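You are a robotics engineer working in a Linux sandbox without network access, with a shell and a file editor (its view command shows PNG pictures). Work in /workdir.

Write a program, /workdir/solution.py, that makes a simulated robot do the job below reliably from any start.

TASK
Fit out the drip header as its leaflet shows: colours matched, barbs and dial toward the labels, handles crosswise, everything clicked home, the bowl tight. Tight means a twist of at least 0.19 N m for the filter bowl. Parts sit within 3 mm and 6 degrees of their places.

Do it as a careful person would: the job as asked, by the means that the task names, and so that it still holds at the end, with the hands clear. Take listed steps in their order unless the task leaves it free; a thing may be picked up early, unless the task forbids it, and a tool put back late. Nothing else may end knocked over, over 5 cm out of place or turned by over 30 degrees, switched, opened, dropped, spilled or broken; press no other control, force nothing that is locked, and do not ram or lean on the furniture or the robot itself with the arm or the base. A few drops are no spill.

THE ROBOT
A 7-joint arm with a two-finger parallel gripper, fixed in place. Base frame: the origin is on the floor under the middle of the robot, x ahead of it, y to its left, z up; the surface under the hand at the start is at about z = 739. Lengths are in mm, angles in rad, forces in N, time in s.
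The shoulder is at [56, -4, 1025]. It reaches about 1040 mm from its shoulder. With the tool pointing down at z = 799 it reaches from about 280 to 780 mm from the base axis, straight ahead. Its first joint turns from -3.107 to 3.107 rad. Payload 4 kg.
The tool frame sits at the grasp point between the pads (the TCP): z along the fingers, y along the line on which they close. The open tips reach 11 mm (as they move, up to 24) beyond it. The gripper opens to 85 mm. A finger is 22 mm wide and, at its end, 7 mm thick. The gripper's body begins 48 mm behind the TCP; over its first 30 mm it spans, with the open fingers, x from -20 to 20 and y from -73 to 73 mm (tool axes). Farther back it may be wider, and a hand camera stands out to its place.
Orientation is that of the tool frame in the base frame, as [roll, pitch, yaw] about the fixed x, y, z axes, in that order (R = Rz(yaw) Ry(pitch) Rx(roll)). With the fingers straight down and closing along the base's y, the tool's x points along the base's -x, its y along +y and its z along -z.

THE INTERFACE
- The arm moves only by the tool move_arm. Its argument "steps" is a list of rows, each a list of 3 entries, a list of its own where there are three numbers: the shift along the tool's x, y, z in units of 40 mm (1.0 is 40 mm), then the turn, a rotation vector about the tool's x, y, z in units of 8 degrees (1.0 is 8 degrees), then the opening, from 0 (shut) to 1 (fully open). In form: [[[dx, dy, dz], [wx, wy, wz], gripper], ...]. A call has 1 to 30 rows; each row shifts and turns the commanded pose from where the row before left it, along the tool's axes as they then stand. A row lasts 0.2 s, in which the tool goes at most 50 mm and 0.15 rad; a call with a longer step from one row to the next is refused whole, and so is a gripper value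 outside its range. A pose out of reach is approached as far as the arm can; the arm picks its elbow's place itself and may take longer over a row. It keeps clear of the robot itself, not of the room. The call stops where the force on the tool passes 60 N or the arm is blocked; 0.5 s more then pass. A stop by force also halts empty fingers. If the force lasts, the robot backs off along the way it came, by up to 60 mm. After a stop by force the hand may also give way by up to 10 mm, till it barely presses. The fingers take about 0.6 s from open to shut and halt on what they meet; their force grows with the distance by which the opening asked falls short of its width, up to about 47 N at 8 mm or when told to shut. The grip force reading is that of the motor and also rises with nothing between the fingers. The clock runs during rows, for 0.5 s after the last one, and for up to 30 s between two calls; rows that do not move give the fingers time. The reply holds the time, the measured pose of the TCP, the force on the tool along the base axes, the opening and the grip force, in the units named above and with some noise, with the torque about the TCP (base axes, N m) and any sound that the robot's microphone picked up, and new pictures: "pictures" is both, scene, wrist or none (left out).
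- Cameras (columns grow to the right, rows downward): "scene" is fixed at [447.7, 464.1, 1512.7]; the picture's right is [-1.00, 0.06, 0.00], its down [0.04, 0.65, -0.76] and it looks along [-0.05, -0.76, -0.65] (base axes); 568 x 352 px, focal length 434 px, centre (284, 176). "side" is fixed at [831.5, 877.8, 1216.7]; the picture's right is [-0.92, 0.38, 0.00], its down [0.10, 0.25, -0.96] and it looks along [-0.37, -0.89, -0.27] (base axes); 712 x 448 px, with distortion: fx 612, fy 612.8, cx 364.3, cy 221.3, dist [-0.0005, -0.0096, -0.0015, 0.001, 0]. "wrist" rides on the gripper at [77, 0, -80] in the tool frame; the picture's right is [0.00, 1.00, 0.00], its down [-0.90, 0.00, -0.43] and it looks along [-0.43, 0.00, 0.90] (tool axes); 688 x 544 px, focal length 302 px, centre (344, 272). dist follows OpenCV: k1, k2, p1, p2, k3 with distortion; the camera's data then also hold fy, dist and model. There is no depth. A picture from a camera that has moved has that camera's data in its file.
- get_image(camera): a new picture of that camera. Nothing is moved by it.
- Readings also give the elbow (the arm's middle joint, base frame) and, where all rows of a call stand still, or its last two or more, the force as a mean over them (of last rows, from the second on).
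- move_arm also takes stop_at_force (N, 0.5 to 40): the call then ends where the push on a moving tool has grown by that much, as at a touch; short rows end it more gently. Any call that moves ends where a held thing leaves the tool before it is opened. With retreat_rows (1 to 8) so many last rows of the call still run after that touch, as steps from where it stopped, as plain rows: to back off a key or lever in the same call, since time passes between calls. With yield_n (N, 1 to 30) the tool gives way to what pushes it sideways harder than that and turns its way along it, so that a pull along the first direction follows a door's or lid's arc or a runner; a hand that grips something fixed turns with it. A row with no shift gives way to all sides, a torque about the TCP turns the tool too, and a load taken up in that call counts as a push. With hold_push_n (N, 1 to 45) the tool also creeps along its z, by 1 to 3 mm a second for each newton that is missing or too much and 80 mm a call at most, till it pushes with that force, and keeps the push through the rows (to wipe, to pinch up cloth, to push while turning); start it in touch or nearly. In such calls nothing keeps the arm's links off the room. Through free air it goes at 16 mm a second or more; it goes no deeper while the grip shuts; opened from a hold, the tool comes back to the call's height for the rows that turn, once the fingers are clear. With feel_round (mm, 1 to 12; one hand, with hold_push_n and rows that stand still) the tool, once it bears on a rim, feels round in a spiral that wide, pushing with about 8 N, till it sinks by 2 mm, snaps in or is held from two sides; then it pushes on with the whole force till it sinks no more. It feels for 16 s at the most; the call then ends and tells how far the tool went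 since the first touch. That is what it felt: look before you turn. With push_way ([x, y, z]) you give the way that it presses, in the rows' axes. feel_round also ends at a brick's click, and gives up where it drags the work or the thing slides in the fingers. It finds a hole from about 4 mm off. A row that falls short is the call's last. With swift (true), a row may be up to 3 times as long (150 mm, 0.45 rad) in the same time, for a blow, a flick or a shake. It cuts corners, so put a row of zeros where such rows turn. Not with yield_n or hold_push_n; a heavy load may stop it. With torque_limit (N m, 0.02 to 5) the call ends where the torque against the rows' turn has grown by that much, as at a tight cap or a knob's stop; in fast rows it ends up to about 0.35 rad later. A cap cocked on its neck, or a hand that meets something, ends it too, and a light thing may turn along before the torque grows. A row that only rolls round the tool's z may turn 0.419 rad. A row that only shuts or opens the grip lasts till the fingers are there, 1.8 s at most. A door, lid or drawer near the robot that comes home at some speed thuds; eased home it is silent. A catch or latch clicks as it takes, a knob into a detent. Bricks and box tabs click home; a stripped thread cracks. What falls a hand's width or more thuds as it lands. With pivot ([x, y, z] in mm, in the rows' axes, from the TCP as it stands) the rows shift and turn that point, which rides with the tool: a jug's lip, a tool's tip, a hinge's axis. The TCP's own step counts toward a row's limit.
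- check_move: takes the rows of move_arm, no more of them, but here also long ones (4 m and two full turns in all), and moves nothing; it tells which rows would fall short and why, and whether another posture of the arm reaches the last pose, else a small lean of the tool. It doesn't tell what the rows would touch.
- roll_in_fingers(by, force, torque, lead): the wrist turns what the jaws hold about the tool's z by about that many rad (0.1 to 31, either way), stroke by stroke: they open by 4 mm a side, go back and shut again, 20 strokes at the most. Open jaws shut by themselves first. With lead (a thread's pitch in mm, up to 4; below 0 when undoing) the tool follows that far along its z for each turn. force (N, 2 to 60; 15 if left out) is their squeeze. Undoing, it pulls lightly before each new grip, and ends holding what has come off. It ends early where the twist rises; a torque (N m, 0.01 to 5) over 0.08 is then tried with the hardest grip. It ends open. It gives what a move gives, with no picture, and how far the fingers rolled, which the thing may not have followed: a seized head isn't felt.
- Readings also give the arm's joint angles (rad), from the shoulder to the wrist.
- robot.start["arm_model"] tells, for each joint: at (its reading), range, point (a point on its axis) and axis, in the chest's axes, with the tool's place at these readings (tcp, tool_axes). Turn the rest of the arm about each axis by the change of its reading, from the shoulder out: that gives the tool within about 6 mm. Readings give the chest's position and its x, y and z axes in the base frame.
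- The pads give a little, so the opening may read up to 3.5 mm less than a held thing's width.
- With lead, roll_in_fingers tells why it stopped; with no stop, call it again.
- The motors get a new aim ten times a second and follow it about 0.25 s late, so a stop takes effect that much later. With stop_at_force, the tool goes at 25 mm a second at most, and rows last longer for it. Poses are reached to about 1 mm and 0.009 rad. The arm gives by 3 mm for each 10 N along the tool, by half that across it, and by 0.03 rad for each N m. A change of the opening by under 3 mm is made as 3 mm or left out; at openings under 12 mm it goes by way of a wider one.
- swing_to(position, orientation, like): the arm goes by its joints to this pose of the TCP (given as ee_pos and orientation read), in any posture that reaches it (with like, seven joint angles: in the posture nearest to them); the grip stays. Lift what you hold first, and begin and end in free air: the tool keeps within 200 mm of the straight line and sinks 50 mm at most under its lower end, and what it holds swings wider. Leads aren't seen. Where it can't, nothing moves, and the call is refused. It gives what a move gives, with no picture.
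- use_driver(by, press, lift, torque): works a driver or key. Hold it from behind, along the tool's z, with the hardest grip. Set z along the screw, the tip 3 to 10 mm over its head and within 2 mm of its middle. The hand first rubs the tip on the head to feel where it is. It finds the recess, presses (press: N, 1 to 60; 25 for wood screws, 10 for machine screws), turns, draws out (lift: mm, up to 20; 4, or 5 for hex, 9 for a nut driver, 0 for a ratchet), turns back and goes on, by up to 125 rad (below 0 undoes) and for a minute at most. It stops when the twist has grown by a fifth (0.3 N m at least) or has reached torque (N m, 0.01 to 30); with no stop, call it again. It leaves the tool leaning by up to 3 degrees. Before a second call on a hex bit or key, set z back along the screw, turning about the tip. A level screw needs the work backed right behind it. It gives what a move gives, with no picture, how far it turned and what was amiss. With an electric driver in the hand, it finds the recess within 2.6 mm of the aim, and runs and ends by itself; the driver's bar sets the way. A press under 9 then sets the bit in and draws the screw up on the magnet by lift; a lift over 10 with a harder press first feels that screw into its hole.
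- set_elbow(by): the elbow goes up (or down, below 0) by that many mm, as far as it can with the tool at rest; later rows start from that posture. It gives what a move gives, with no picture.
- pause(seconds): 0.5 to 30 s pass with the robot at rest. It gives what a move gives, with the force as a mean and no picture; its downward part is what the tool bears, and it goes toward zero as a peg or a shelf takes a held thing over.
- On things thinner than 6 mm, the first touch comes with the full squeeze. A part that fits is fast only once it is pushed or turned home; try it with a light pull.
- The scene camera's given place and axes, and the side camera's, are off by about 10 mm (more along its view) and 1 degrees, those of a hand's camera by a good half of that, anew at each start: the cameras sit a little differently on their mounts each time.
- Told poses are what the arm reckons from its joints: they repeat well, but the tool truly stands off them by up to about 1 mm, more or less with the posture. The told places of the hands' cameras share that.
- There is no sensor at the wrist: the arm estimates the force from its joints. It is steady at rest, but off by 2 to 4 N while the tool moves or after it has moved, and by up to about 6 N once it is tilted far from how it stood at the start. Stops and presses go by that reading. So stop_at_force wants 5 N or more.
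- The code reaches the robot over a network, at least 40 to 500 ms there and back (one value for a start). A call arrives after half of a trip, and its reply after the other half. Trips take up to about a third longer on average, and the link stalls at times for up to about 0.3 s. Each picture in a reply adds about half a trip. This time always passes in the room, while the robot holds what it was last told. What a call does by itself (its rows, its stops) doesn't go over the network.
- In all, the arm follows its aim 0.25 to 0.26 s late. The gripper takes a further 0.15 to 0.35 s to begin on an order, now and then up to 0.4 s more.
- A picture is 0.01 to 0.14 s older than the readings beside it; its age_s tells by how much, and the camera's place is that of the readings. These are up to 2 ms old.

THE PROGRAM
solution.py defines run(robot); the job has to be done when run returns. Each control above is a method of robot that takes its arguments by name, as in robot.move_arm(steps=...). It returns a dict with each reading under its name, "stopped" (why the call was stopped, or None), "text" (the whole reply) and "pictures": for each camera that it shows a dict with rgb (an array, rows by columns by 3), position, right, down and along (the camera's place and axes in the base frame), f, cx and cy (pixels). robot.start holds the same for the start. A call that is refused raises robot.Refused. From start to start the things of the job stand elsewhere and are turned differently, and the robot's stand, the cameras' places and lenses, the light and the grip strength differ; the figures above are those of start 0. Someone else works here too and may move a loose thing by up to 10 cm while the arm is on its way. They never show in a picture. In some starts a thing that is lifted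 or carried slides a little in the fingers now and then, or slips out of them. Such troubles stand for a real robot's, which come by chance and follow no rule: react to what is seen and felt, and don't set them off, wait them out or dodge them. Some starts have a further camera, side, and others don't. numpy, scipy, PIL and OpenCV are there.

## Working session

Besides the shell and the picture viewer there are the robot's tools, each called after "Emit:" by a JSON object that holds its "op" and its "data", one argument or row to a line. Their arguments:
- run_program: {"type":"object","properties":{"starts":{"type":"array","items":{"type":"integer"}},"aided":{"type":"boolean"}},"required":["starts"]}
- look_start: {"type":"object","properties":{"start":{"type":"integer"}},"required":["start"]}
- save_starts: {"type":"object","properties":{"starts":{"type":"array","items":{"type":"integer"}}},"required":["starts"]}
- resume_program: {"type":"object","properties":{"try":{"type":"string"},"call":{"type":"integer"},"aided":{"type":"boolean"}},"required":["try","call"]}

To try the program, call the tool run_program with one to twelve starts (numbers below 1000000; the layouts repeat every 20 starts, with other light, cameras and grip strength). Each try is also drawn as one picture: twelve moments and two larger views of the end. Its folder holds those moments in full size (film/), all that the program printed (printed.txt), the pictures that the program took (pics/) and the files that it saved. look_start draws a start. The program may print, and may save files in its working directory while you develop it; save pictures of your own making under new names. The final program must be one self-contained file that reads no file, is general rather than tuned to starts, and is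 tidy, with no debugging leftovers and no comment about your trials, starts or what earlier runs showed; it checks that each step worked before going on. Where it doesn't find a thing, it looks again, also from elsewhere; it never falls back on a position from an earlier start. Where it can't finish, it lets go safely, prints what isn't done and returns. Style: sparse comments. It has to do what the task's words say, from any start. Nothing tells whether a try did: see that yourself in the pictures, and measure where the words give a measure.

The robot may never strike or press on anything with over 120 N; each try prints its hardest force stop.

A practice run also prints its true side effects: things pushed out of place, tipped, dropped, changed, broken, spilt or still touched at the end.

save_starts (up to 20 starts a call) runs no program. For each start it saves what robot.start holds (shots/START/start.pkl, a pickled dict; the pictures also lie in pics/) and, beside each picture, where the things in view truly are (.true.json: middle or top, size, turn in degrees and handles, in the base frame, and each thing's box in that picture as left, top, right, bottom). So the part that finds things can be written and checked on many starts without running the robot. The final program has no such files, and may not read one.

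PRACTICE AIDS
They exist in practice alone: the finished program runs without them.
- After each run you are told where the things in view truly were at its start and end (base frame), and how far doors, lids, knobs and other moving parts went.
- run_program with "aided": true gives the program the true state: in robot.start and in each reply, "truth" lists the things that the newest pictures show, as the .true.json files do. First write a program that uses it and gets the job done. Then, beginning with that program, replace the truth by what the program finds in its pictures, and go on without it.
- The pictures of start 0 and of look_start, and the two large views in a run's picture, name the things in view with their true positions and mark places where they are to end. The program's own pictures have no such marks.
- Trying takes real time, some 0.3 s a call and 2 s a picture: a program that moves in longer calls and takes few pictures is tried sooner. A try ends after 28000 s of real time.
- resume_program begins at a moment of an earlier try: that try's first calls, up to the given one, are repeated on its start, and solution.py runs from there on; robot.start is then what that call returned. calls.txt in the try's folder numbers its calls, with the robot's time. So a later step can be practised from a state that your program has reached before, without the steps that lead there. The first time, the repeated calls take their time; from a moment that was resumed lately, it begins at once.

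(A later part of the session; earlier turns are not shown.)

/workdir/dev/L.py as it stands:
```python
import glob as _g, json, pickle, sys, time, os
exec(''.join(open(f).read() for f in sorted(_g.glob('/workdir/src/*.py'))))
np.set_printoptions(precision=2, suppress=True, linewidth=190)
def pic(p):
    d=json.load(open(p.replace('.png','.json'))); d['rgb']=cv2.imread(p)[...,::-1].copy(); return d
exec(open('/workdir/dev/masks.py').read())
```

```bash
cd /workdir; cat src/40_scene.py; cat src/25_fit.py
```

```text
CROSS = cv2.getStructuringElement(cv2.MORPH_CROSS, (3, 3))
SHEET = box((-212, 212), (0, 2), (0, 302), 'grey').at(turn(-29 * DEG, EX))
LEAFLET = Solid(np.vstack([SHEET.corners, [(x, 200, 0) for x in (-212, 212)]]), 'print')


def find_leaflet(views, header):
    """The pose of the leaflet's lower edge, where the table's colour ends, or None."""
    xs, ys, cell = np.arange(-500, 800, 4.0), np.arange(100, 500, 4.0), 4.0
    ground = apply(header, np.stack(np.broadcast_arrays(xs, ys[:, None], 0.0), -1))
    paper, count = np.zeros(ground.shape[:2]), np.full(ground.shape[:2], 0.3)
    for view in views:
        pixels = view.project(ground)
        seen = view.inside(pixels) & ~view.read(view.hand | view.paint(placed(HEADER, header), 3), pixels)
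        paper += seen * np.abs(np.log(view.read(view.image, pixels) + 0.02) @ [-1, 0, 1]).clip(0, 0.2)
        count += seen
    dx, dy = np.meshgrid(np.arange(-62, 63) * cell, np.arange(-36, 37) * cell)
    best = (0.03, None)
    for yaw in np.arange(-30, 31, 1.5) * DEG:
        along, back = np.abs(dx * np.cos(yaw) + dy * np.sin(yaw)), dy * np.cos(yaw) - dx * np.sin(yaw)
        margin = (along < 212) & (back > 0) & (back < 16)
        around = (along < 236) & (np.abs(back) < 16) & ~margin
        score = cv2.filter2D(paper / count, -1, margin / margin.sum() - around / around.sum(), borderType=cv2.BORDER_REPLICATE)
        row, column = np.unravel_index(score.argmax(), score.shape)
        if score.max() > best[0]:
            best = (score.max(), header @ pose(rot(yaw * EZ), (xs[column], ys[row], 0)))
    if best[1] is None:
        return None
    sights = [(view, view.fingers) for view in views]
    return refine(sights, [SHEET], best[1], spread(15, 15, 0.5, 0.01, 0.01, 0.03), (14, 8, 4))[0]


def best_of(options):
    return max(options, key=lambda option: option[0], default=(0.0, None))


def meeting(rays):
    """The point nearest to some rays, each given by two points, and how far they pass it."""
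    starts = np.array([a for a, _ in rays])
    across = np.array([np.eye(3) - np.outer(unit(b - a), unit(b - a)) for a, b in rays])
    point = np.linalg.solve(across.sum(0) + 1e-9 * np.eye(3), np.einsum('kij,kj->i', across, starts))
    return point, np.linalg.norm(np.einsum('kij,kj->ki', across, point - starts), axis=1).mean()


class Window:
    """A small, evenly scaled part of a view, for holding stencils of a thing against it."""

    def __init__(self, view, thing, centre, reach, known, T=None):
        cell = max(1.2, thing.radius / 28)
        self.view, self.thing, self.size = view, thing, 2 * int(reach / cell) + 1
        self.scale = max((centre - view.origin) @ view.camera[:3, 2], 60) / view.f / cell
        self.corner = view.project(centre) - self.size // 2 / self.scale
        in_front = known if T is None else [s for s in known if s.may_hide(apply(T, thing.corners), view.origin)]
        self.open = ~self.paint(in_front) & (self.cut(~view.hand) > 0.5)
        self.evidence = {}  # 1 where a colour shows and nothing known accounts for it, -1 where it is plainly missing
        self.shows = np.zeros(self.open.shape, np.float32)
        for colour in {solid.colour for solid in thing.body}:
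            same, kin = (self.paint([s for s in known if s.colour in group]) for group in ((colour, 'print'), KIN[colour]))
            shows, missing = self.cut(view.mask(colour) & ~view.hand) * ~same, self.cut(~view.mask(colour, loose=True))
            self.evidence[colour] = shows * (~kin | self.open) - missing * self.open
            self.shows = np.maximum(self.shows, shows * ~kin)

    def cut(self, image):
        warp = np.column_stack([np.eye(2), -self.corner]) * self.scale
        return cv2.warpAffine(image.view(np.uint8) * np.uint8(255), warp, (self.size, self.size)) / np.float32(255)

    def paint(self, solids):
        canvas = np.zeros((self.size, self.size), np.uint8)
        for solid in solids:
            fill(canvas, (self.view.cast(solid) - self.corner) * self.scale, 1)
        return cv2.dilate(canvas, np.ones((3, 3))) > 0

    def stencils(self, T):
        """For each of the thing's colours, the weight of every cell; and of those round its outline."""
        canvas, colours = np.zeros((self.size, self.size), np.uint8), list(self.evidence)
        eye = apply(inv(T), self.view.origin)
        for solid in sorted(self.thing.body, key=lambda solid: -np.linalg.norm(solid.middle - eye)):
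            cells = (self.view.project(apply(T, solid.corners)) - self.corner) * self.scale
            fill(canvas, cells, 1 + colours.index(solid.colour))
        areas = {colour: cv2.erode((canvas == k + 1).astype(np.float32), CROSS) for k, colour in enumerate(colours)}
        total = sum(area.sum() ** 0.5 for area in areas.values()) + 1
        inner = {colour: area / (area.sum() ** 0.5 * total + 1) for colour, area in areas.items()}
        ring = (cv2.dilate(canvas, np.ones((7, 7))) > 0) & (cv2.dilate(canvas, np.ones((3, 3))) == 0)
        return inner, (ring / (ring.sum() + 1) * 1.5).astype(np.float32)

    def score(self, T):
        """How well the thing at this pose fills its stencil, at most 1, and the share of it that is in sight."""
        inner, ring = self.stencils(T)
        total, judged, seen = (sum((weights * image(self.evidence[colour])).sum() for colour, weights in inner.items())
                               for image in (np.positive, np.abs, lambda evidence: self.open | (evidence > 0)))
        spill = (ring * self.shows).sum()
        return total / (0.9 * judged + 0.1 * seen + 1e-6) - spill / (seen + 0.05), seen

    def slide(self, T):
        """The best score as the thing slides over its support from this pose, and the pose that gives it."""
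        inner, ring = self.stencils(T)
        x, y, w, h = cv2.boundingRect((ring > 0).astype(np.uint8))
        if not w:
            return -1.0, T

        def match(image, weights):
            return cv2.matchTemplate(image, weights[y:y + h, x:x + w], cv2.TM_CCORR)

        scores = sum(match(self.evidence[colour], weights) for colour, weights in inner.items())
        _, best, _, place = cv2.minMaxLoc(scores - match(self.shows, ring))
        middle = apply(T, self.thing.middle)
        pixel = self.view.project(middle) + (np.array(place) - [x, y]) / self.scale
        return best, shifted(T, self.view.on_level(pixel, middle[2]) - middle)

    def best_yaws(self, rest, spot):
        """The best (score, pose) in one rest, and for a round thing that lies, the best the other way round."""
        def at(yaw):
            return *self.slide(self.thing.resting(rest, yaw, spot)), yaw

        options = [at(yaw) for yaw in self.thing.yaws(rest)]
        best = best_of(options)
        for option in [best] + ([at(best[2] + np.pi)] if rest[0] % 180 and not self.thing.turns else []):
            for step in (5 * DEG, 2 * DEG) if len(options) > 1 and option[0] > -0.1 else ():
                option = best_of([option, at(option[2] - step), at(option[2] + step)])
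            yield option[:2]


class Scene:
    """What is known of the things on the table."""
    ORDER = (LongRack, ShortRack, Pack, Tap, Bowl, Gauge, Spine, Handle, Cartridge)

    def __init__(self, header, colours):
        self.header, self.parts, self.white = header, job_parts(colours), None
        self.racks = [LongRack('wood'), ShortRack('wood')]
        self.things = sorted(self.racks + self.parts, key=lambda thing: self.ORDER.index(type(thing)))
        self.fixed = placed(HEADER, header)
        self.labels = [box((x - a, x + a), (y - b, y + b), (BOARD_TOP, BOARD_TOP + 0.1), colour).at(header)
                       for (x, y, a, b), colour in zip(LABELS, [*colours, 'white'])]
        self.leaflet = box((-200, 560), (140, 500), (0, 275), 'print').at(header)
        self.bounds = [box((800, 900), (-900, 600), (-100, 900), 'print').at(header),
                       box((-900, 900), (520, 600), (-100, 900), 'print').at(header)]

    def solids(self, *without):
        return self.fixed + [self.leaflet] + [s for thing in self.things if thing not in without for s in thing.solids]

    def near(self, spot, reach, *without):
        """The loose parts within reach of a spot."""
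        return [part for part in self.parts if part.pose is not None and part not in without
                and not self.in_seat(part, part.pose) and np.linalg.norm(part.last - spot) < reach]

    def seat(self, part):
        """The pose that a part is to end in; a handle is turned as its tap is."""
        T = self.header @ pose(t=(part.x, 0, part.seat))
        taps = [tap for tap in self.parts if isinstance(tap, Tap) and tap.x == part.x and tap.fitted]
        return frame(EZ, taps[0].pose[:3, 1], T[:3, 3]) if isinstance(part, Handle) and taps else T

    def in_seat(self, part, T):
        off = T[:3, 3] - apply(self.header, (part.x, 0, part.seat))
        return T[2, 2] > 0.98 and np.hypot(*off[:2]) < 6 and -10 < off[2] < part.rim - part.seat + 2

    def true_to_seat(self, part):
        """Whether the part is in its seat and turned as it should be."""
        twist = heading(part.pose[:3, 0]) - heading(self.seat(part)[:3, 0])
        return self.in_seat(part, part.pose) and (not part.turns or abs(wrap(twist, 2 * np.pi / part.turns)) < 4 * DEG)

    def lift(self, part, goal):
        """How far over this goal a part is brought in."""
        return max(part.over - part.seat + 25, 50) if self.in_seat(part, goal) else 50

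    def on_table(self, spots, margin=0):
        flat = apply(inv(self.header), spots)[..., :2]
        return ((flat > np.array([-490, -325]) + margin) & (flat < np.array([785, 480]) - margin)).all(-1)

    def support(self, spot):
        """The spot on the board, rack or table under this one."""
        for solid in [self.fixed[0]] + [solid for rack in self.racks for solid in rack.solids]:
            if solid.distance(np.array([*spot[:2], TABLE + 8])) < -3:
                return np.array([*spot[:2], solid.corners[:, 2].max()])
        return np.array([*spot[:2], TABLE])

    def landing(self, part, T):
        """Where a part that falls from this pose may be looked for first."""
        seat = self.seat(part)[:3, 3]
        if T[2, 2] > 0.9 and np.hypot(*(T[:2, 3] - seat[:2])) < 8:
            return frame(EZ, T[:3, 1], seat)
        return part.on_spot(part.settled(T), self.support(apply(T, part.middle)))

    def possible(self, thing, T):
        """Whether there is room for the thing at this pose; an upright part may stand in a hole."""
        if apply(T, thing.corners)[:, 2].min() < TABLE - 6:
            return False
        in_hole = abs(T[2, 2]) > 0.9 and isinstance(thing, Part)
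        solids = [self.leaflet] + [s for part in self.parts if part is not thing and not part.fitted for s in part.solids]
        return clearance(T, thing.balls, solids if in_hole else self.solids(thing), 0) > -7

    def sights(self, thing, T, views):
        """The nearest views that have this pose in them, each with all else that it shows."""
        middle, others = apply(T, thing.middle), self.solids(thing) + self.labels
        near = sorted((view for view in views if view.inside(view.project(middle), 8)
                       and not view.read(view.hand, view.project(middle))),
                      key=lambda view: np.linalg.norm(middle - view.origin))
        return [(view, others + view.fingers) for view in near[:4]]

    @staticmethod
    def judge(thing, T, sights):
        """How well the views bear out this pose, up to 1, and how many whole views of it they amount to."""
        middle, scores, shares, weights = apply(T, thing.middle), [], [], []
        for view, others in sights:
            region, seen = Window(view, thing, middle, 1.4 * thing.radius + 8, others, T).score(T)
            ray = view.origin - middle
            edges = agreement(view, placed(thing.body, T), others)[0]
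            scores.append(0.6 * region + 0.4 * edges + 0.1 * right_way_round(view, thing, T, others))
            shares.append(seen)
            weights.append(max(ray[2], 20) / np.linalg.norm(ray) ** 3)
        weights = np.array(shares) * weights / max(weights, default=1)
        return weights @ scores / (weights.sum() + 0.05), sum(shares)

    def patches(self, thing, view):
        """Patches of the thing's colour that nothing known accounts for: (pixels, their spots just over the table)."""
        known = [s for s in self.solids(thing) + self.labels if alike(s.colour, thing.colour) or s.colour == 'print']
        fresh = view.mask(thing.colour) & ~view.hand & ~view.paint(known, 2)
        for pixels in view.blobs(cv2.morphologyEx(fresh.astype(np.uint8), cv2.MORPH_OPEN, np.ones((3, 3))), 20):
            flat = view.on_level(pixels, TABLE + 15)
            pixel = np.linalg.norm(flat.mean(0) - view.origin) / view.f
            if self.on_table(flat.mean(0)) and pixel < 2.2 and len(pixels) * pixel ** 2 > 0.4 * thing.least * thing.radius ** 1.8:
                yield pixels, flat

    def guesses(self, thing, view):
        """Rough poses of the thing in a view, with their scores."""
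        known = self.solids(thing) + self.labels
        for pixels, flat in self.patches(thing, view):
            centre = flat.mean(0)
            extent = min(np.linalg.norm(flat - centre, axis=1).max(), 70)
            window = Window(view, thing, centre, 1.3 * thing.radius + 0.7 * extent + 12, known)
            for rest in thing.rests:
                height = apply(thing.resting(rest, 0, TABLE * EZ), thing.middle)[2]
                yield from window.best_yaws(rest, self.support(view.on_level(pixels.mean(0), height)))

    def tumbled(self, thing, views):
        """Rough poses that are turned any way, with their scores, where the thing's patches in two views meet."""
        known, spots = self.solids(thing) + self.labels, []
        rays = [[(view.origin, view.on_level(pixels.mean(0), TABLE)) for pixels, _ in self.patches(thing, view)] for view in views]
        meetings = [meeting(pair) for a, b in itertools.combinations(rays, 2) for pair in itertools.product(a, b)]
        for spot, miss in sorted(meetings, key=lambda option: option[1] + np.linalg.norm(option[0] - thing.last) / 15):
            if miss < thing.radius / 4 and 0 < spot[2] - TABLE < 170 and all(np.linalg.norm(spot - other) > thing.radius for other in spots):
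                spots.append(spot)
        for spot in spots[:2]:
            windows = [Window(view, thing, spot, 1.6 * thing.radius + 10, known)
                       for view, _ in self.sights(thing, pose(t=spot - thing.middle), views)]
            for T in thing.attitudes() if len(windows) > 1 else ():
                slid = [window.slide(shifted(T, spot - apply(T, thing.middle))) for window in windows]
                middle, miss = meeting([(window.view.origin, apply(S, thing.middle)) for window, (_, S) in zip(windows, slid)])
                yield np.mean([score for score, _ in slid]) - miss / 30, shifted(T, middle - apply(T, thing.middle))

    def polish(self, thing, T, views, slack=4.0):
        """The best (score, pose) of the thing near this pose."""
        sights, upright = self.sights(thing, T, views), abs(T[2, 2]) > 0.999
        if isinstance(thing, Part) and self.in_seat(thing, T):
            doubt = spread(0.8, 0.8, 3, 0.004, 0.004, 0.12)
        else:
            doubt = spread(slack, slack, 0.2, 0.003, 0.003, 0.15) if upright else spread(slack, slack, slack / 3, *[slack / 30] * 3)
        T = refine(sights, thing.body, T, doubt)[0]
        score, seen = self.judge(thing, T, sights)
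        return score - 0.3 * (not self.possible(thing, T)) if seen > 0.25 else 0.0, T

    def shortlist(self, thing, guesses, tried=()):
        """The best few of these (score, pose) that differ from each other and from those tried."""
        guesses, chosen = sorted(guesses, key=lambda guess: -guess[0]), []
        for score, T in guesses:
            if (score > max(0.1, guesses[0][0] - 0.35) and len(chosen) < 8
                    and all(thing.apart(T, other) > 6 for other in [*tried, *chosen])
                    and all(np.linalg.norm(apply(T, thing.middle) - spot) > 30 for spot in thing.mirages)):
                chosen.append(T)
        return chosen

    def search(self, thing, views, known=()):
        """The best (score, pose) of a thing in these views; poses known before have the thing's lead."""
        rack = self.racks[1].pose
        if isinstance(thing, Spine) and rack is not None:
            in_rack = best_of(self.polish(thing, pose(t=apply(rack, (x, 0, 6))), views, 0.7) for x in (-40, 40))
            if in_rack[0] > thing.least:
                return in_rack
        guesses = self.shortlist(thing, [guess for view in views for guess in self.guesses(thing, view)], known)
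        old = best_of(self.polish(thing, T, views, 2.5 if thing.lead == STUDIED else 4.0) for T in known)
        new = best_of(self.polish(thing, T, views) for T in guesses)
        return old if known and (not guesses or old[0] + thing.lead > new[0]) else new

    def study(self, part, views, rough):
        """The best (score, pose) of a part in views from several sides, however it lies; the rough one is to be beaten."""
        seated = self.in_seat(part, rough[1])
        found = [rough, self.measure(part, views) if seated else self.polish(part, rough[1], views, 8.0)]
        if best_of(found)[0] < 0.85:
            guesses = self.shortlist(part, self.tumbled(part, views))
            options = [self.polish(part, self.polish(part, T @ turn(0.05, EX), views, 8.0)[1], views) for T in guesses]
            found += [(score - 0.04, T) for score, T in options]
        best = best_of(found)
        either_way = [best, self.polish(part, part.flipped(best[1]), views)] if part.shading else [best]
        return max(either_way, key=lambda way: way[0] + 0.05 * sum(
            right_way_round(view, part, way[1], others) for view, others in self.sights(part, way[1], views)))

    def review(self, part, view):
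        """Finds a part and its neighbours anew in a near view."""
        for other in self.near(part.last, 100, part):
            score, T = self.polish(other, other.pose, [view], 2.0)
            other.put(T if score > other.least + 0.1 else other.pose)
        seated = self.in_seat(part, part.pose)
        score, T = self.measure(part, [view]) if seated else self.search(part, [view], [part.pose])
        if score < part.least - 0.1:
            part.lead = GLIMPSED
        else:
            part.put(T, GLIMPSED if part.apart(T, part.pose) > 15 else None)

    def measure(self, part, views):
        """The best (score, pose) of a part in its seat, down which it may not have gone all the way."""
        found = [self.polish(part, shifted(part.pose, up * EZ), views) for up in (0, 6, -6)]
        return best_of((score + 0.04 * (k == 0), T) for k, (score, T) in enumerate(found))

    def update(self, view, *without):
        """Follows loose things near the camera that have been moved, and takes up those that were lost."""
        for thing in self.things:
            if thing in without or (thing.pose is not None and thing not in self.near(view.origin, 380)):
                continue
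            score, seen = (0, 1) if thing.pose is None else self.judge(thing, thing.pose, self.sights(thing, thing.pose, [view]))
            if score > thing.least - 0.25 or seen < 0.6:
                continue
            better, T = self.search(thing, [view])
            if better > thing.least + 0.1 and (thing.pose is None or np.linalg.norm(apply(T, thing.middle) - thing.last) < 160):
                thing.put(T, GLIMPSED)
            elif score < -0.1:
                thing.lead = GLIMPSED


def outline(view, solids, others=(), spacing=3.0):
    """Points on the visible outline of some solids, with their outward normals in the picture and their colours."""
    points, normals, owners = [], [], []
    for k, solid in enumerate(solids):
        flat = view.project(solid.corners)
        ring = cv2.convexHull(flat.astype(np.float32), returnPoints=False)[:, 0]
        sides = flat[np.roll(ring, -1)] - flat[ring]
        lengths = np.maximum(np.linalg.norm(sides, axis=1), 1e-6)
        ends = np.cumsum(lengths)
        count = int(np.clip(ends[-1] / spacing, 10, 70))
        way = (np.arange(count) + 0.5) * ends[-1] / count
        side = np.searchsorted(ends, way)
        a, b = solid.corners[ring[side]], solid.corners[np.roll(ring, -1)[side]]
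        share = 1 - (ends[side] - way) / lengths[side]
        share = share / np.linalg.norm(b - view.origin, axis=1) / (
            share / np.linalg.norm(b - view.origin, axis=1) + (1 - share) / np.linalg.norm(a - view.origin, axis=1))
        points.append(a + (b - a) * share[:, None])
        normals.append(sides[side, ::-1] * [1, -1] / lengths[side, None])
        owners.append(np.full(count, k))
    points, normals, owners = np.vstack(points), np.vstack(normals), np.concatenate(owners)
    colours = np.array([solid.colour for solid in solids])[owners]
    depth = (points - view.origin) @ view.camera[:3, 2]
    beyond = points + normals @ view.camera[:3, :2].T * (2.5 * depth / view.f)[:, None]
    seen = view.inside(view.project(points), 5) & (depth > 30)
    own = np.ones(len(points), bool)
    for k, solid in enumerate(solids):
        hit = np.where(owners == k, np.inf, solid.crossing(view.origin, beyond))
        plain = np.isin(colours, (solid.colour, *KIN[solid.colour], 'black', 'grey'))
        own &= ~((hit < 1 - 1 / depth) | (np.isfinite(hit) & plain))
        own &= (owners == k) | (solid.crossing(view.origin, points) > 1 - 1 / depth)
    rays = unit(points - view.origin)
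    for solid in others:
        to_solid = solid.middle - view.origin
        if (np.linalg.norm(np.cross(rays, to_solid), axis=1) < solid.radius + 5).any():
            hit = np.minimum(solid.crossing(view.origin, beyond), solid.crossing(view.origin, points))
            seen &= ~((hit < 1) | (np.isfinite(hit) & np.isin(colours, (solid.colour, *KIN[solid.colour]))))
    keep = own & seen
    return points[keep], normals[keep], colours[keep], keep.sum() / max(own.sum(), 1)


def find_outline(view, points, normals, colours, reach):
    pixels = view.project(points)
    found, strength = pixels.copy(), np.zeros(len(pixels))
    for colour in set(colours):
        mine = colours == colour
        found[mine], strength[mine] = view.edges(pixels[mine], normals[mine], colour, reach)
    return found, np.clip(strength / 0.12 - 0.3, 0, 1)


def refine(sights, solids, T, doubt, reaches=(5, 3, 2)):
    """Moves solids from this pose onto their outline in each (view, other solids).

    The doubt is the covariance of a shift and a turn about their middle, in the base axes; the new one is returned.
    """
    pivot = pose(t=apply(T, middle_of(solids)))
    base, x = inv(pivot) @ T, np.zeros(7)
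    prior = block_diag(doubt, 0.5 ** 2)  # the last unknown is the blur's share in the outline, in pixels
    for reach in reaches:
        now, data = pivot @ nudge(x[:6]), []
        for view, others in sights:
            points, normals, colours, _ = outline(view, placed(solids, now @ base), others)
            if len(points):
                data.append((view, apply(inv(now), points), normals, *find_outline(view, points, normals, colours, reach)))
        if not data:
            break

        def residuals(x):
            moved = pivot @ nudge(x[:6])
            gaps = [((view.project(apply(moved, local)) - found) * normals).sum(1) + x[6]
                    for view, local, normals, found, _ in data]
            return np.concatenate(gaps), np.concatenate([trust for *_, trust in data]) * min(1.0, 3 / reach)

        x, doubt = solve(residuals, x, prior, max(0.5 * reach, 1.0))
    return pivot @ nudge(x[:6]) @ base, doubt[:6, :6]


def agreement(view, solids, others=()):
    """How well the picture shows these solids (0 to 1), and the share of their outline that is in sight."""
    points, normals, colours, share = outline(view, solids, others, 2.0)
    if len(points) < 6:
        return 0.0, 0.0
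    pixels = view.project(points)
    found, trust = find_outline(view, points, normals, colours, 3)
    slack = np.clip(0.8 * view.f / np.linalg.norm(points - view.origin, axis=1), 1.3, 2.2)
    sharp = trust * np.exp(-0.5 * (np.linalg.norm(found - pixels, axis=1) / slack) ** 2)
    filled = np.zeros(len(points))
    for colour in set(colours):
        mine = colours == colour
        filled[mine] = np.max([view.read(view.mask(colour, loose=True), pixels[mine] - k * normals[mine]) for k in (2, 3.5)], 0)
    return float(np.mean(sharp * (0.25 + 0.75 * filled))), share


def right_way_round(view, thing, T, others):
    """Whether the thing is dark where it should be, from -1 to 1; 0 where that can't be seen."""
    if not thing.shading:
        return 0.0
    levels = []
    for points, normals in (thing.shading.dark, thing.shading.light):
        points = apply(T, points)
        seen = ((unit(view.origin - points) * (normals @ T[:3, :3].T)).sum(1) > 0.4) & view.inside(view.project(points))
        for solid in others:
            if seen.any() and np.linalg.norm(np.cross(unit(points[0] - view.origin), solid.middle - view.origin)) < solid.radius + 60:
                seen &= solid.crossing(view.origin, points) > 1
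        if seen.mean() < 0.12:
            return 0.0
        levels.append(np.percentile(view.read(view.image, view.project(points[seen])).mean(1), thing.shading.percentile))
    return np.tanh((np.log((levels[1] + 0.01) / (levels[0] + 0.01)) - thing.shading.ratio) / 0.12)
```

```bash
cd /workdir; cat dev/h_log.py dev/h_run.py dev/h_resume.py dev/sim.py; ls dev; ls /tmp/*.py
```

```text
import pickle, os, time, re, traceback
np.set_printoptions(precision=1, suppress=True, linewidth=220)
NAMES={'cartridge':'flow cartridge','tap':'line tap','handle':'tap handle','gauge':'pressure gauge','spine':'filter spine','disc pack':'filter disc pack','bowl':'filter bowl'}
class D: log=None; t=0; n=0; pic=0; truth={}; P=None; quiet=False
def tname(p): return (p.colour+' ' if p.colour in COLOURS else '')+NAMES.get(p.name,p.name)
def log(*a):
    if D.log: print(*[f'{x:.1f}' if isinstance(x,(float,np.floating)) else x for x in a],file=D.log,flush=True)
def hv(v): return np.asarray(v,float)@D.P.scene.header[:3,:3]
def vs_truth(p,T=None):
    T=p.pose if T is None else T; t=D.truth.get(tname(p))
    if not t or T is None: return ''
    c=apply(T,(p.corners.max(0)+p.corners.min(0))/2); hy=heading(D.P.scene.header[:3,0])/DEG
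    return f"[err {hv(c-t['centre'])} true {apply(inv(D.P.scene.header),t['centre'])} yaw {wrap(t['yaw']-hy,360):.0f} tilt {t['tilt']}]"
def rel(T):
    F=inv(D.P.scene.header)@T; return f'{F[:3,3]} rv{rotvec(F[:3,:3])/DEG}'
class Spy:
    def __init__(s,r): s.r=r; s.start=r.start; s.Refused=r.Refused
    def __getattr__(s,name):
        def call(**k):
            try: x=getattr(s.r,name)(**k)
            except s.Refused as e: D.n+=1; log('    REFUSED',name,str(e)[:200]); raise
            D.n+=1; D.t=x.get('time',D.t)
            if name=='get_image': D.pic+=1; D.truth={t['name']:t for t in x.get('truth',[])}
            extra=' | '.join(l for l in x.get('text','').split('\n') if l and not re.match(r'(time|ee_pos|orientation|wrist_force|ft_torque|finger_gap|grasp_force|joint|elbow|chest|mean force|picture)',l))
            opts={a:b for a,b in k.items() if a in('stop_at_force','hold_push_n','feel_round','torque')}
            if name!='get_image' and (x.get('stopped') or 'heard' in extra or 'hold_push_n' in k or name=='roll_in_fingers'):
                T=pose(Rotation.from_euler('xyz',x['orientation']).as_matrix(),x['ee_pos']); P=D.P
                log(f'    c{D.n} t{D.t:.0f}',*opts.items(),'foot' if P.held else 'tcp',apply(inv(P.scene.header),(T@P.hold if P.held else T)[:3,3]) if P.scene else '','F',np.array(x['wrist_force']).round(),'gap',x['finger_gap'],extra[:200])
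            return x
        return call
def wrapm(cls,name,after=None,before=None):
    old=getattr(cls,name)
    def new(self,*a,**k):
        b=before(self,*a) if before else None
        x=old(self,*a,**k)
        if after: after(self,x,b,*a)
        return x
    setattr(cls,name,new)
def state():
    sc=D.P.scene
    return dict(model=D.P.model,H=sc.header,eye=D.P.eye,white=sc.white,leaflet=sc.leaflet.corners,opening=D.P.arm.opening,
                things={str(t):(t.pose,t.last,getattr(t,'home',0),getattr(t,'fitted',0),getattr(t,'moves',0),t.lead) for t in sc.things})
def b_adv(self,p):
    log(f'## {p} c{D.n} t{D.t:.0f} pic{D.pic} cpu{time.process_time():.0f}')
    if not D.quiet: s=state(); s['model']=vars(s['model']); pickle.dump(s,open(f'state_{D.n}.pkl','wb'))
wrapm(Job,'advance',lambda self,x,b,p:log('  ->',p,'home',p.home,'fitted',p.fitted) if p.home else None,b_adv)
_plan_for=plan_for
def plan_for(pilot,p):
    t=time.process_time(); pl=_plan_for(pilot,p)
    log('  plan',p,'none' if not pl else f'{"F" if pl.final else "s"}{pl.cost:.1f} {tilt_of(p.pose@pl.grasp.approach)/DEG:.0f}/{tilt_of(pl.place.goal@pl.grasp.tool)/DEG:.0f} w{pl.grasp.width} tcp{pl.grasp.tool[:3,3]} open{pl.place.opening}',f'up{p.pose[2,2]:.2f} cpu{time.process_time()-t:.1f}')
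    return pl
def a_follow(self,x,b,p,T,view,afresh):
    sc=self.scene
    log('  hover' if afresh else '  down',f'pic{D.pic}','LOST' if p.pose is None else f'moved {hv(p.last-apply(b,p.middle))} apart {p.apart(b,p.pose):.1f} score {sc.judge(p,p.pose,sc.sights(p,p.pose,[view]))[0]:.2f}',vs_truth(p),'REPLAN' if x is None else '')
wrapm(Hand,'follow',a_follow,lambda self,p,*a:p.pose)
def a_pick(self,x,b,p,g): log(f'  picked gap {self.arm.gap} edges {len(self.imprint.points)}' if x else '  not picked')
wrapm(Hand,'pick',a_pick)
def a_imp(self,x,b,view,judge):
    p=D.P.held
    if x is None: return log(f'  hold pic{D.pic} UNSEEN',vs_truth(p,view.tool@self.hold))
    log(f'  hold pic{D.pic}','' if x is self.hold else f'SLID {apply(x,p.middle)-apply(self.hold,p.middle)} {rotvec(x[:3,:3]@self.hold[:3,:3].T)/DEG}',vs_truth(p,view.tool@x))
wrapm(Imprint,'find',a_imp)
wrapm(Hand,'sweep',before=lambda self,p,T,st:log('  SWEEP',p,hv(st),'tilt',tilt_of(T)/DEG))
_study=study
def study(pilot,t):
    a,c,T0=D.pic,time.process_time(),t.pose; _study(pilot,t)
    log(f'  STUDY {t} pic{a+1}-{D.pic} t{D.t:.0f} cpu{time.process_time()-c:.0f}',getattr(D,'st',''),'LOST' if t.pose is None else f'{rel(t.pose)} up{t.pose[2,2]:.2f} apart {t.apart(T0,t.pose):.0f}',vs_truth(t,T0 if t.pose is None else None)); D.st=''
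wrapm(Scene,'study',lambda self,x,b,p,v,r:setattr(D,'st',f'{r[0]:.2f}>{x[0]:.2f}'))
wrapm(Hand,'is_in',lambda self,x,b,g:log('  in' if x else '  NOT in','foot',self.foot()))
wrapm(Hand,'press',lambda self,x,b,p:log('  pressed foot',x,'click',self.arm.clicked))
wrapm(Hand,'let_go',before=lambda self,T,o:log('  let go',self.foot()-(T[2,3]-TABLE)))
def a_measure(self,x,b,p,views): log(f'  measure pic{D.pic} {x[0]:.2f}',rel(x[1]),vs_truth(p,x[1]))
wrapm(Scene,'measure',a_measure)
def a_update(self,x,b,view,*w):
    for t,(T,l) in zip(self.things,b):
        if t.pose is not T or t.lead!=l: log(f'  update pic{D.pic}',t,'DOUBT' if t.pose is T else 'found' if T is None else f'apart {t.apart(T,t.pose):.0f} up {T[2,2]:.1f}>{t.pose[2,2]:.1f}',vs_truth(t))
wrapm(Scene,'update',a_update,lambda self,*a:[(t.pose,t.lead) for t in self.things])
def b_recover(self): log('  TROUBLE',re.sub(r'\s+',' ',traceback.format_exc().strip().split('\n')[-1]),'@',[f.name for f in traceback.extract_tb(__import__('sys').exc_info()[2])][1:])
wrapm(Job,'recover',before=b_recover)
wrapm(Pilot,'__init__',before=lambda self,r:setattr(D,'P',self))
wrapm(Job,'do',before=lambda self:log(f'surveyed t{D.t:.0f} missing',[str(t) for t in self.scene.things if t.pose is None]))
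_run=run
def run(robot):
    D.log=open('log.txt','a')
    _run(Spy(robot))
    log(f'END t{D.t:.0f} cpu{time.process_time():.0f} calls{D.n} pics{D.pic}',[str(p) for p in D.P.scene.parts if not p.fitted])
def resumed(robot,run,call):
    s=pickle.load(open(f'/workdir/runs/{run}/state_{call}.pkl','rb'))
    Kinematics.__init__=lambda self,start:vars(self).update(s['model'])
    D.log=open('log.txt','a'); P=Pilot(Spy(robot)); sc=Scene(s['H'],list(COLOURS)); sc.white=s['white']; sc.leaflet=Solid(s['leaflet'],'print')
    for t in sc.things:
        T,last,t.home,t.fitted,t.moves,l=s['things'][str(t)]; t.put(T,l); t.last=last
    sc.by={str(t):t for t in sc.things}; P.scene,P.eye,P.watching=sc,s['eye'],True; P.arm.opening=s['opening']
    return P
# offline stand-in: sim.py [-v] [-t] starts...   (-t: troubles)
exec(open('/workdir/dev/L.py').read())
import traceback
RGB={'wood':(120,75,45),'black':(48,52,58),'grey':(75,85,97),'white':(215,222,235),'pale':(205,212,225),'red':(170,35,35),'green':(30,130,60),'yellow':(190,155,25),'blue':(35,75,170),'orange':(205,90,25),'print':(170,178,190)}
LOOSE={'cartridge':59,'tap':60,'handle':112,'gauge':58.5,'spine':59.5,'disc pack':70,'bowl':67}
def load_scene(s,noise=0,rng=None):
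    H,eye,white,L,th=pickle.load(open(f'/workdir/dev/scene_{s}.pkl','rb')); sc=Scene(H,list(COLOURS)); sc.leaflet=Solid(L,'print'); sc.white=np.array([140,140,128.])
    for t in sc.things:
        T=th[str(t)][0]
        if not isinstance(t,Spine): T=shifted(T,(TABLE-apply(T,t.corners)[:,2].min())*EZ)
        t.put(shifted(T,rng.normal(0,noise,3)*[1,1,0]) if noise else T,EXPECTED)
    return sc,eye
class Sim:
    class Refused(Exception): pass
    def __init__(s,n,troubles=False,verbose=False):
        s.start=pickle.load(open(f'/workdir/shots/{n%20}/start.pkl','rb')); s.K=Kinematics(s.start); s.q=np.array(s.start['joint angles']); s.gap=85.; s.t=0
        s.W,s.eye=load_scene(n); s.held=None; s.rng=np.random.default_rng(n); s.tr=troubles; s.v=verbose; s.home=set(); s.notes=[]; s.pics=0; s.moved=set(); s.heard=''
    def note(s,*a):
        m=' '.join(map(str,a)); 
        if not s.notes or s.notes[-1].split('|')[0]!=m.split('|')[0]: s.notes.append(m); log('   !',m)
    def rep(s,st=None):
        T=s.K.forward(s.q); h,s.heard=s.heard,''
        return {'ee_pos':T[:3,3],'orientation':Rotation.from_matrix(T[:3,:3]).as_euler('xyz'),'joint angles':s.q.copy(),'finger_gap':s.gap,'wrist_force':[0,0,0],'ft_torque':[0,0,0],'stopped':st,'text':h,'time':s.t}
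    def get_image(s,camera):
        s.t+=.3; s.pics+=1; T=s.K.forward(s.q); C=T@s.eye; M=T@MOUNT; o=C[:3,3]; f=302; h,w=272,344
        u,v=np.meshgrid((np.arange(w)*2+.5-343.5)/f,(np.arange(h)*2+.5-271.5)/f); rays=np.stack([u,v,u*0+1],-1)@C[:3,:3].T
        depth=np.where(rays[...,2]<-.01,(TABLE-o[2])/np.minimum(rays[...,2],-.01),1e5); im=np.where(s.W.on_table(o+rays*depth[...,None],-12)[...,None],[140,140,128.],[190,190,190.])
        own=[(x,t) for t in s.W.things for x in t.solids]+[(x,None) for x in s.W.fixed+s.W.labels+[s.W.leaflet]+placed(finger_solids(round(s.gap)),T)]
        for so,t in own:
            c=(so.corners-o)@C[:3,:3]
            if c[:,2].max()<5: continue
            if c[:,2].min()<5: x0,x1,y0,y1=0,w,0,h
            else:
                p=(c[:,:2]/c[:,2:]*f+[344,272])/2; x0,y0=np.clip(p.min(0)-1,0,[w,h]).astype(int); x1,y1=np.clip(p.max(0)+2,0,[w,h]).astype(int)
            if x1<=x0 or y1<=y0: continue
            r=rays[y0:y1,x0:x1]; d=so.crossing(o,o+r.reshape(-1,3)).reshape(r.shape[:2]); m=(d<depth[y0:y1,x0:x1])&(d>0)
            if not m.any(): continue
            col=np.ones((m.sum(),1))*RGB[so.colour]
            if t is not None and t.shading:
                P=apply(inv(t.pose),o+r[m]*d[m,None])
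                if isinstance(t,Bowl): col[P[:,2]<28]*=.75
                if isinstance(t,Spine): col[(P[:,2]>20)&(P[:,2]<80)&(np.arctan2(P[:,1],P[:,0])%(np.pi/2)<.4)]*=.35
                if isinstance(t,Handle): col[(P[:,2]<.1)&(np.abs(P[:,:2]).max(1)<3.7)]*=.4
            depth[y0:y1,x0:x1][m]=d[m]; im[y0:y1,x0:x1][m]=col
        im=cv2.GaussianBlur(cv2.resize(im.astype(np.uint8),(688,544)),(0,0),.8); s.im=im
        truth=[{'name':tname(t),'centre':apply(t.pose,(t.corners.max(0)+t.corners.min(0))/2),'yaw':heading(t.pose[:3,0])/DEG,'tilt':round(np.arccos(np.clip(t.pose[2,2],-1,1))/DEG)} for t in s.W.parts]
        return {'truth':truth,'time':s.t,'pictures':{'wrist':{'rgb':im,'position':M[:3,3],'right':M[:3,0],'down':M[:3,1],'along':M[:3,2],'f':f,'cx':344,'cy':272}}}
    def floor(s,p,P):
        off=apply(inv(s.W.header),P[:3,3])-[p.x,0,0]; d=np.hypot(*off[:2])
        if P[2,2]>.98 and d<10: return TABLE+((p.seat if p in s.home else LOOSE[p.name]) if d<1.3 or off[2]<p.rim-2 else p.rim)
        return TABLE+P[2,3]-apply(P,p.corners)[:,2].min()
    def fall(s,p):
        spot=p.last*[1,1,0]+TABLE*EZ
        for k in range(200):
            T=p.resting(p.rests[s.rng.integers(len(p.rests))] if not isinstance(p,(Gauge,Tap,Bowl,Spine)) else p.rests[1],s.rng.uniform(0,6.3),spot+s.rng.normal(0,40+k,3)*[1,1,0])
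            if s.W.on_table(T[:3,3],30) and clearance(T,p.balls,s.W.solids(p))>8: break
        p.put(T)
    def visit(s,q):
        T=s.K.forward(q); s.q=q
        if isinstance(s.held,(Pack,Cartridge)) and (T@s.hold)[2,2]<-.5: s.hold=s.held.flipped(s.hold)
        if s.held: s.held.put(T@s.hold)
        for name,sol in [('fixed',s.W.fixed+[s.W.leaflet])]+[(str(t),t.solids) for t in s.W.things if t is not s.held]:
            c=clearance(T,hand_balls(round(s.gap)),sol,1)
            if c<(-.2 if s.gap>1 else -2): s.note('hand hits',name,'|',round(c,1),'t',round(s.t))
            if s.held and not(np.hypot(*(s.held.pose[:2,3]-s.W.seat(s.held)[:2,3]))<6 or isinstance(s.held,Spine) and 'rack' in name):
                c=clearance(s.held.pose,s.held.balls,sol,1)
                if c<-1: s.note(s.held,'hits',name,'|',round(c,1),'t',round(s.t))
        if lowest(T,hand_balls(round(s.gap)))<TABLE-.3: s.note('hand hits table |',round(lowest(T,hand_balls(round(s.gap)))-TABLE,1),round(s.t))
        if s.tr:
            for p in s.W.near(T[:3,3],170,s.held):
                if p not in s.moved and not isinstance(p,Spine):
                    s.moved.add(p)
                    if s.rng.random()<.12:
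                        for k in range(50):
                            N=p.on_spot(turn(s.rng.uniform(0,6.3))@p.pose,p.last*[1,1,0]+TABLE*EZ+level(s.rng.uniform(0,6.3))*s.rng.uniform(40,100))
                            if s.W.on_table(N[:3,3],40) and clearance(N,p.balls,s.W.solids(p))>15: p.put(N); s.note('MOVED',p); break
            if s.held and s.held.pose[2,3]>TABLE+100 and T[2,3]>TABLE+140 and not s.W.in_seat(s.held,s.held.pose):
                r=s.rng.random()
                if r<.004: p,s.held=s.held,None; s.gap=0; s.fall(p); s.note('DROPPED',p); return 'the held thing left the tool'
                if r<.008: s.hold=pose(t=-T[2,:3]*[1,0,1]*s.rng.uniform(2,5))@turn(s.rng.normal(0,.04),EY)@s.hold; s.note('SLID',s.held)
    def swing_to(s,position,orientation,like):
        a,b=s.q,np.array(like); d=np.abs(b-a).max(); s.t+=2+d/.45
        for q in np.linspace(a,b,int(d*8)+2)[1:]:
            if st:=s.visit(q): return s.rep(st)
        return s.rep()
    def pause(s,seconds): s.t+=seconds; return s.rep()
    def fingers(s,g,T):
        if s.held and g>s.gap+2:
            p,s.held=s.held,None; z=s.floor(p,p.pose)
            if s.W.in_seat(p,p.pose): p.put(frame(EZ,p.pose[:3,1],[*s.W.seat(p)[:2,3],p.pose[2,3] if isinstance(p,Cartridge) else z]))
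            elif p.pose[2,3]-z>6: s.note('let fall',p,round(p.pose[2,3]-z)); s.fall(p)
            else: p.put(p.on_spot(frame(EZ,p.pose[:3,1]) if p.pose[2,2]>.95 else p.pose,p.last*[1,1,0]+TABLE*EZ))
        if not s.held and g<s.gap-2:
            for p in s.W.parts:
                for l in p.grips+([GripLine(p.middle-7*EX,p.middle+7*EX,p.height,[EZ])] if p.end_face else []) if p.pose is not None else ():
                    P=apply(inv(T)@p.pose,np.linspace(l.start,l.end,20)); tip=fingertip(l.width); m=(np.abs(P[:,0])<12)&(P[:,2]<tip+1)&(P[:,2]>tip-38)&(np.abs(P[:,1])<s.gap/2-l.width/2+1)
                    if m.any() and g<l.width and (l.ways is None or max(abs((inv(T)@p.pose)[1,:3]@w) for w in l.ways)>.95):
                        s.held,s.hold=p,inv(T)@p.pose; s.hold[1,3]-=P[m,1].mean(); s.gap=l.width-1.2; s.home.discard(p); return
        if not s.held: s.gap=g
    def bottom(s,T):
        "how far the tool may sink"
        if s.held: P=T@s.hold; return P[2,3]-s.floor(s.held,P),s.held
        for p in s.W.parts:
            tip=apply(T,(0,0,fingertip(s.gap)-1.3))
            if abs(s.gap-p.press_gap)<2 and s.W.in_seat(p,p.pose) and np.hypot(*(tip-p.pose[:3,3])[:2])<4 and abs(tip[2]-p.pose[2,3]-p.height)<9: return tip[2]-p.pose[2,3]-p.height,p
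        return 1e3,None
    def move_arm(s,steps,stop_at_force=None,hold_push_n=None,feel_round=None,**k):
        assert 1<=len(steps)<=30
        T=s.K.forward(s.q); s.t+=.8
        for d,w,g in steps:
            assert np.linalg.norm(d)*40<=50 and np.linalg.norm(w)*8*DEG<=.15 and 0<=g<=1,(d,w)
            N=T@pose(rot(np.array(w)*8*DEG),np.array(d)*40); s.t+=max(.2,np.linalg.norm(d)*40/25 if stop_at_force else 0); st=None
            if hold_push_n:
                if feel_round and s.held:
                    off=(s.W.seat(s.held)[:3,3]-(N@s.hold)[:3,3])*[1,1,0]; s.t+=3
                    if np.linalg.norm(off)<feel_round+1: N=shifted(N,off)
                room,p=s.bottom(N)
                if p and hold_push_n>=28 and room<3 and s.W.in_seat(p,p.pose) and p not in s.home:
                    s.home.add(p); s.heard='heard: snap' if p.clicks else ''
                    if not s.held: p.put(shifted(p.pose,(p.seat+TABLE-p.pose[2,3])*EZ))
                N=shifted(N,-min(s.bottom(N)[0],40 if feel_round else 6)*EZ)
            room,p=s.bottom(N)
            if room<-.1 and N[2,3]<T[2,3]-.01:
                N=shifted(N,-room*EZ); st='force'
                if not stop_at_force: s.note('unguarded contact',p,round(room,1))
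            if isinstance(s.held,Bowl) and s.W.in_seat(s.held,s.held.pose) and s.held.pose[2,3]<TABLE+67.5 and N[2,3]>T[2,3]+1: return s.rep('force')
            T=N; q=s.K.track(s.q,T)
            if q is None: s.note('row short |',round(s.t)); return s.rep('short')
            s.fingers(g*85,T)
            if st:=s.visit(q) or st: return s.rep(st)
        return s.rep()
    def roll_in_fingers(s,**k):
        s.t+=80; b=s.W.parts[-1]; b.put(shifted(b.pose,(TABLE+59-b.pose[2,3])*EZ)); s.home.add(b); return s.rep('the twist at the wrist rose')
exec(open('/workdir/dev/h_log.py').read())
def one(n,tr,v):
    r=Sim(n,tr,v); D.log=open(f'/tmp/sim_{n}.txt','w'); D.quiet=True; D.n=D.pic=0
    P=Pilot(Spy(r)); P.scene,P.eye=load_scene(n,1.0,r.rng); P.watching=True; t0=time.process_time()
    try:
        with contextlib.redirect_stdout(open(os.devnull,'w')): Job(P).do()
    except Exception: traceback.print_exc()
    bad=[str(p) for p in r.W.parts if not(r.W.true_to_seat(p) and (p in r.home or isinstance(p,Pack)))]
    L=open(f'/tmp/sim_{n}.txt').read()
    odd=collections.Counter(m[:60] for m in re.findall(r'plan (.*? (?:none|F(?:[4-9]|\d\d)\.\d \S+|s(?:9|\d\d)\.\d \S+))',L)+re.findall(r'Trouble: (.*) @',L)+re.findall('not picked|SLID|pressed|update|STUDY|SWEEP|LOST',L))
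    print(f'== {n} t{r.t:.0f} cpu{time.process_time()-t0:.0f} pics{r.pics}','BAD '+str(bad[:3]) if bad else 'ok',dict(odd),r.notes[:12],flush=True)
    return r,P
if __name__=='__main__':
    for n in [int(a) for a in sys.argv[1:] if a.isdigit()]: r,P=one(n,'-t' in sys.argv,'-v' in sys.argv)
L.py
blk.py
build.py
cal004.pkl
cal004b.pkl
cal_0.pkl
cal_10.pkl
cal_13.pkl
cal_14.pkl
cal_21.pkl
cal_22.pkl
cal_23.pkl
cal_24.pkl
cal_27.pkl
cal_28.pkl
cal_29.pkl
cal_30.pkl
cal_31.pkl
cal_32.pkl
cal_35.pkl
cal_36.pkl
cal_37.pkl
cal_38.pkl
cal_39.pkl
cal_5.pkl
cal_6.pkl
carts.py
data.py
dims.py
drop_0.pkl
drop_13.pkl
drop_14.pkl
drop_5.pkl
drops.py
ds.py
ev.py
ev.sh
fake.py
h_data.py
h_drop.py
h_log.py
h_resume.py
h_run.py
h_short.py
h_survey.py
h_x1.py
hdr0.py
hdr1.py
hdr2.py
holds.py
lg.sh
masks.py
mc.py
mcs.sh
mcv.py
mkpairs.py
mkscene.py
mont.py
pairs.py
pairs_011.pkl
pairs_012.pkl
pp.py
pushes.py
rp.py
scene_0.pkl
scene_10.pkl
scene_13.pkl
scene_14.pkl
scene_21.pkl
scene_22.pkl
scene_23.pkl
scene_24.pkl
scene_27.pkl
scene_28.pkl
scene_29.pkl
scene_30.pkl
scene_31.pkl
scene_32.pkl
scene_35.pkl
scene_36.pkl
scene_37.pkl
scene_38.pkl
scene_39.pkl
scene_5.pkl
scene_6.pkl
show.py
sim.py
t_cal.py
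t_scene.py
t_wide.py
t_yaw.py
u.py
why.py
x.py
yaws.py
/tmp/a.py
/tmp/b.py
/tmp/c.py
/tmp/d.py
/tmp/e.py
/tmp/f.py
/tmp/g.py
/tmp/h.py
/tmp/i.py
/tmp/j.py
/tmp/k.py
/tmp/p1.py
/tmp/p2.py
/tmp/p3.py
/tmp/p4.py
/tmp/st.py
/tmp/st2.py
/tmp/t.py
/tmp/t2.py
/tmp/t3.py
/tmp/t4.py
/tmp/t5.py
/tmp/t6.py
/tmp/v.py
/tmp/w.py
/tmp/x.py
```

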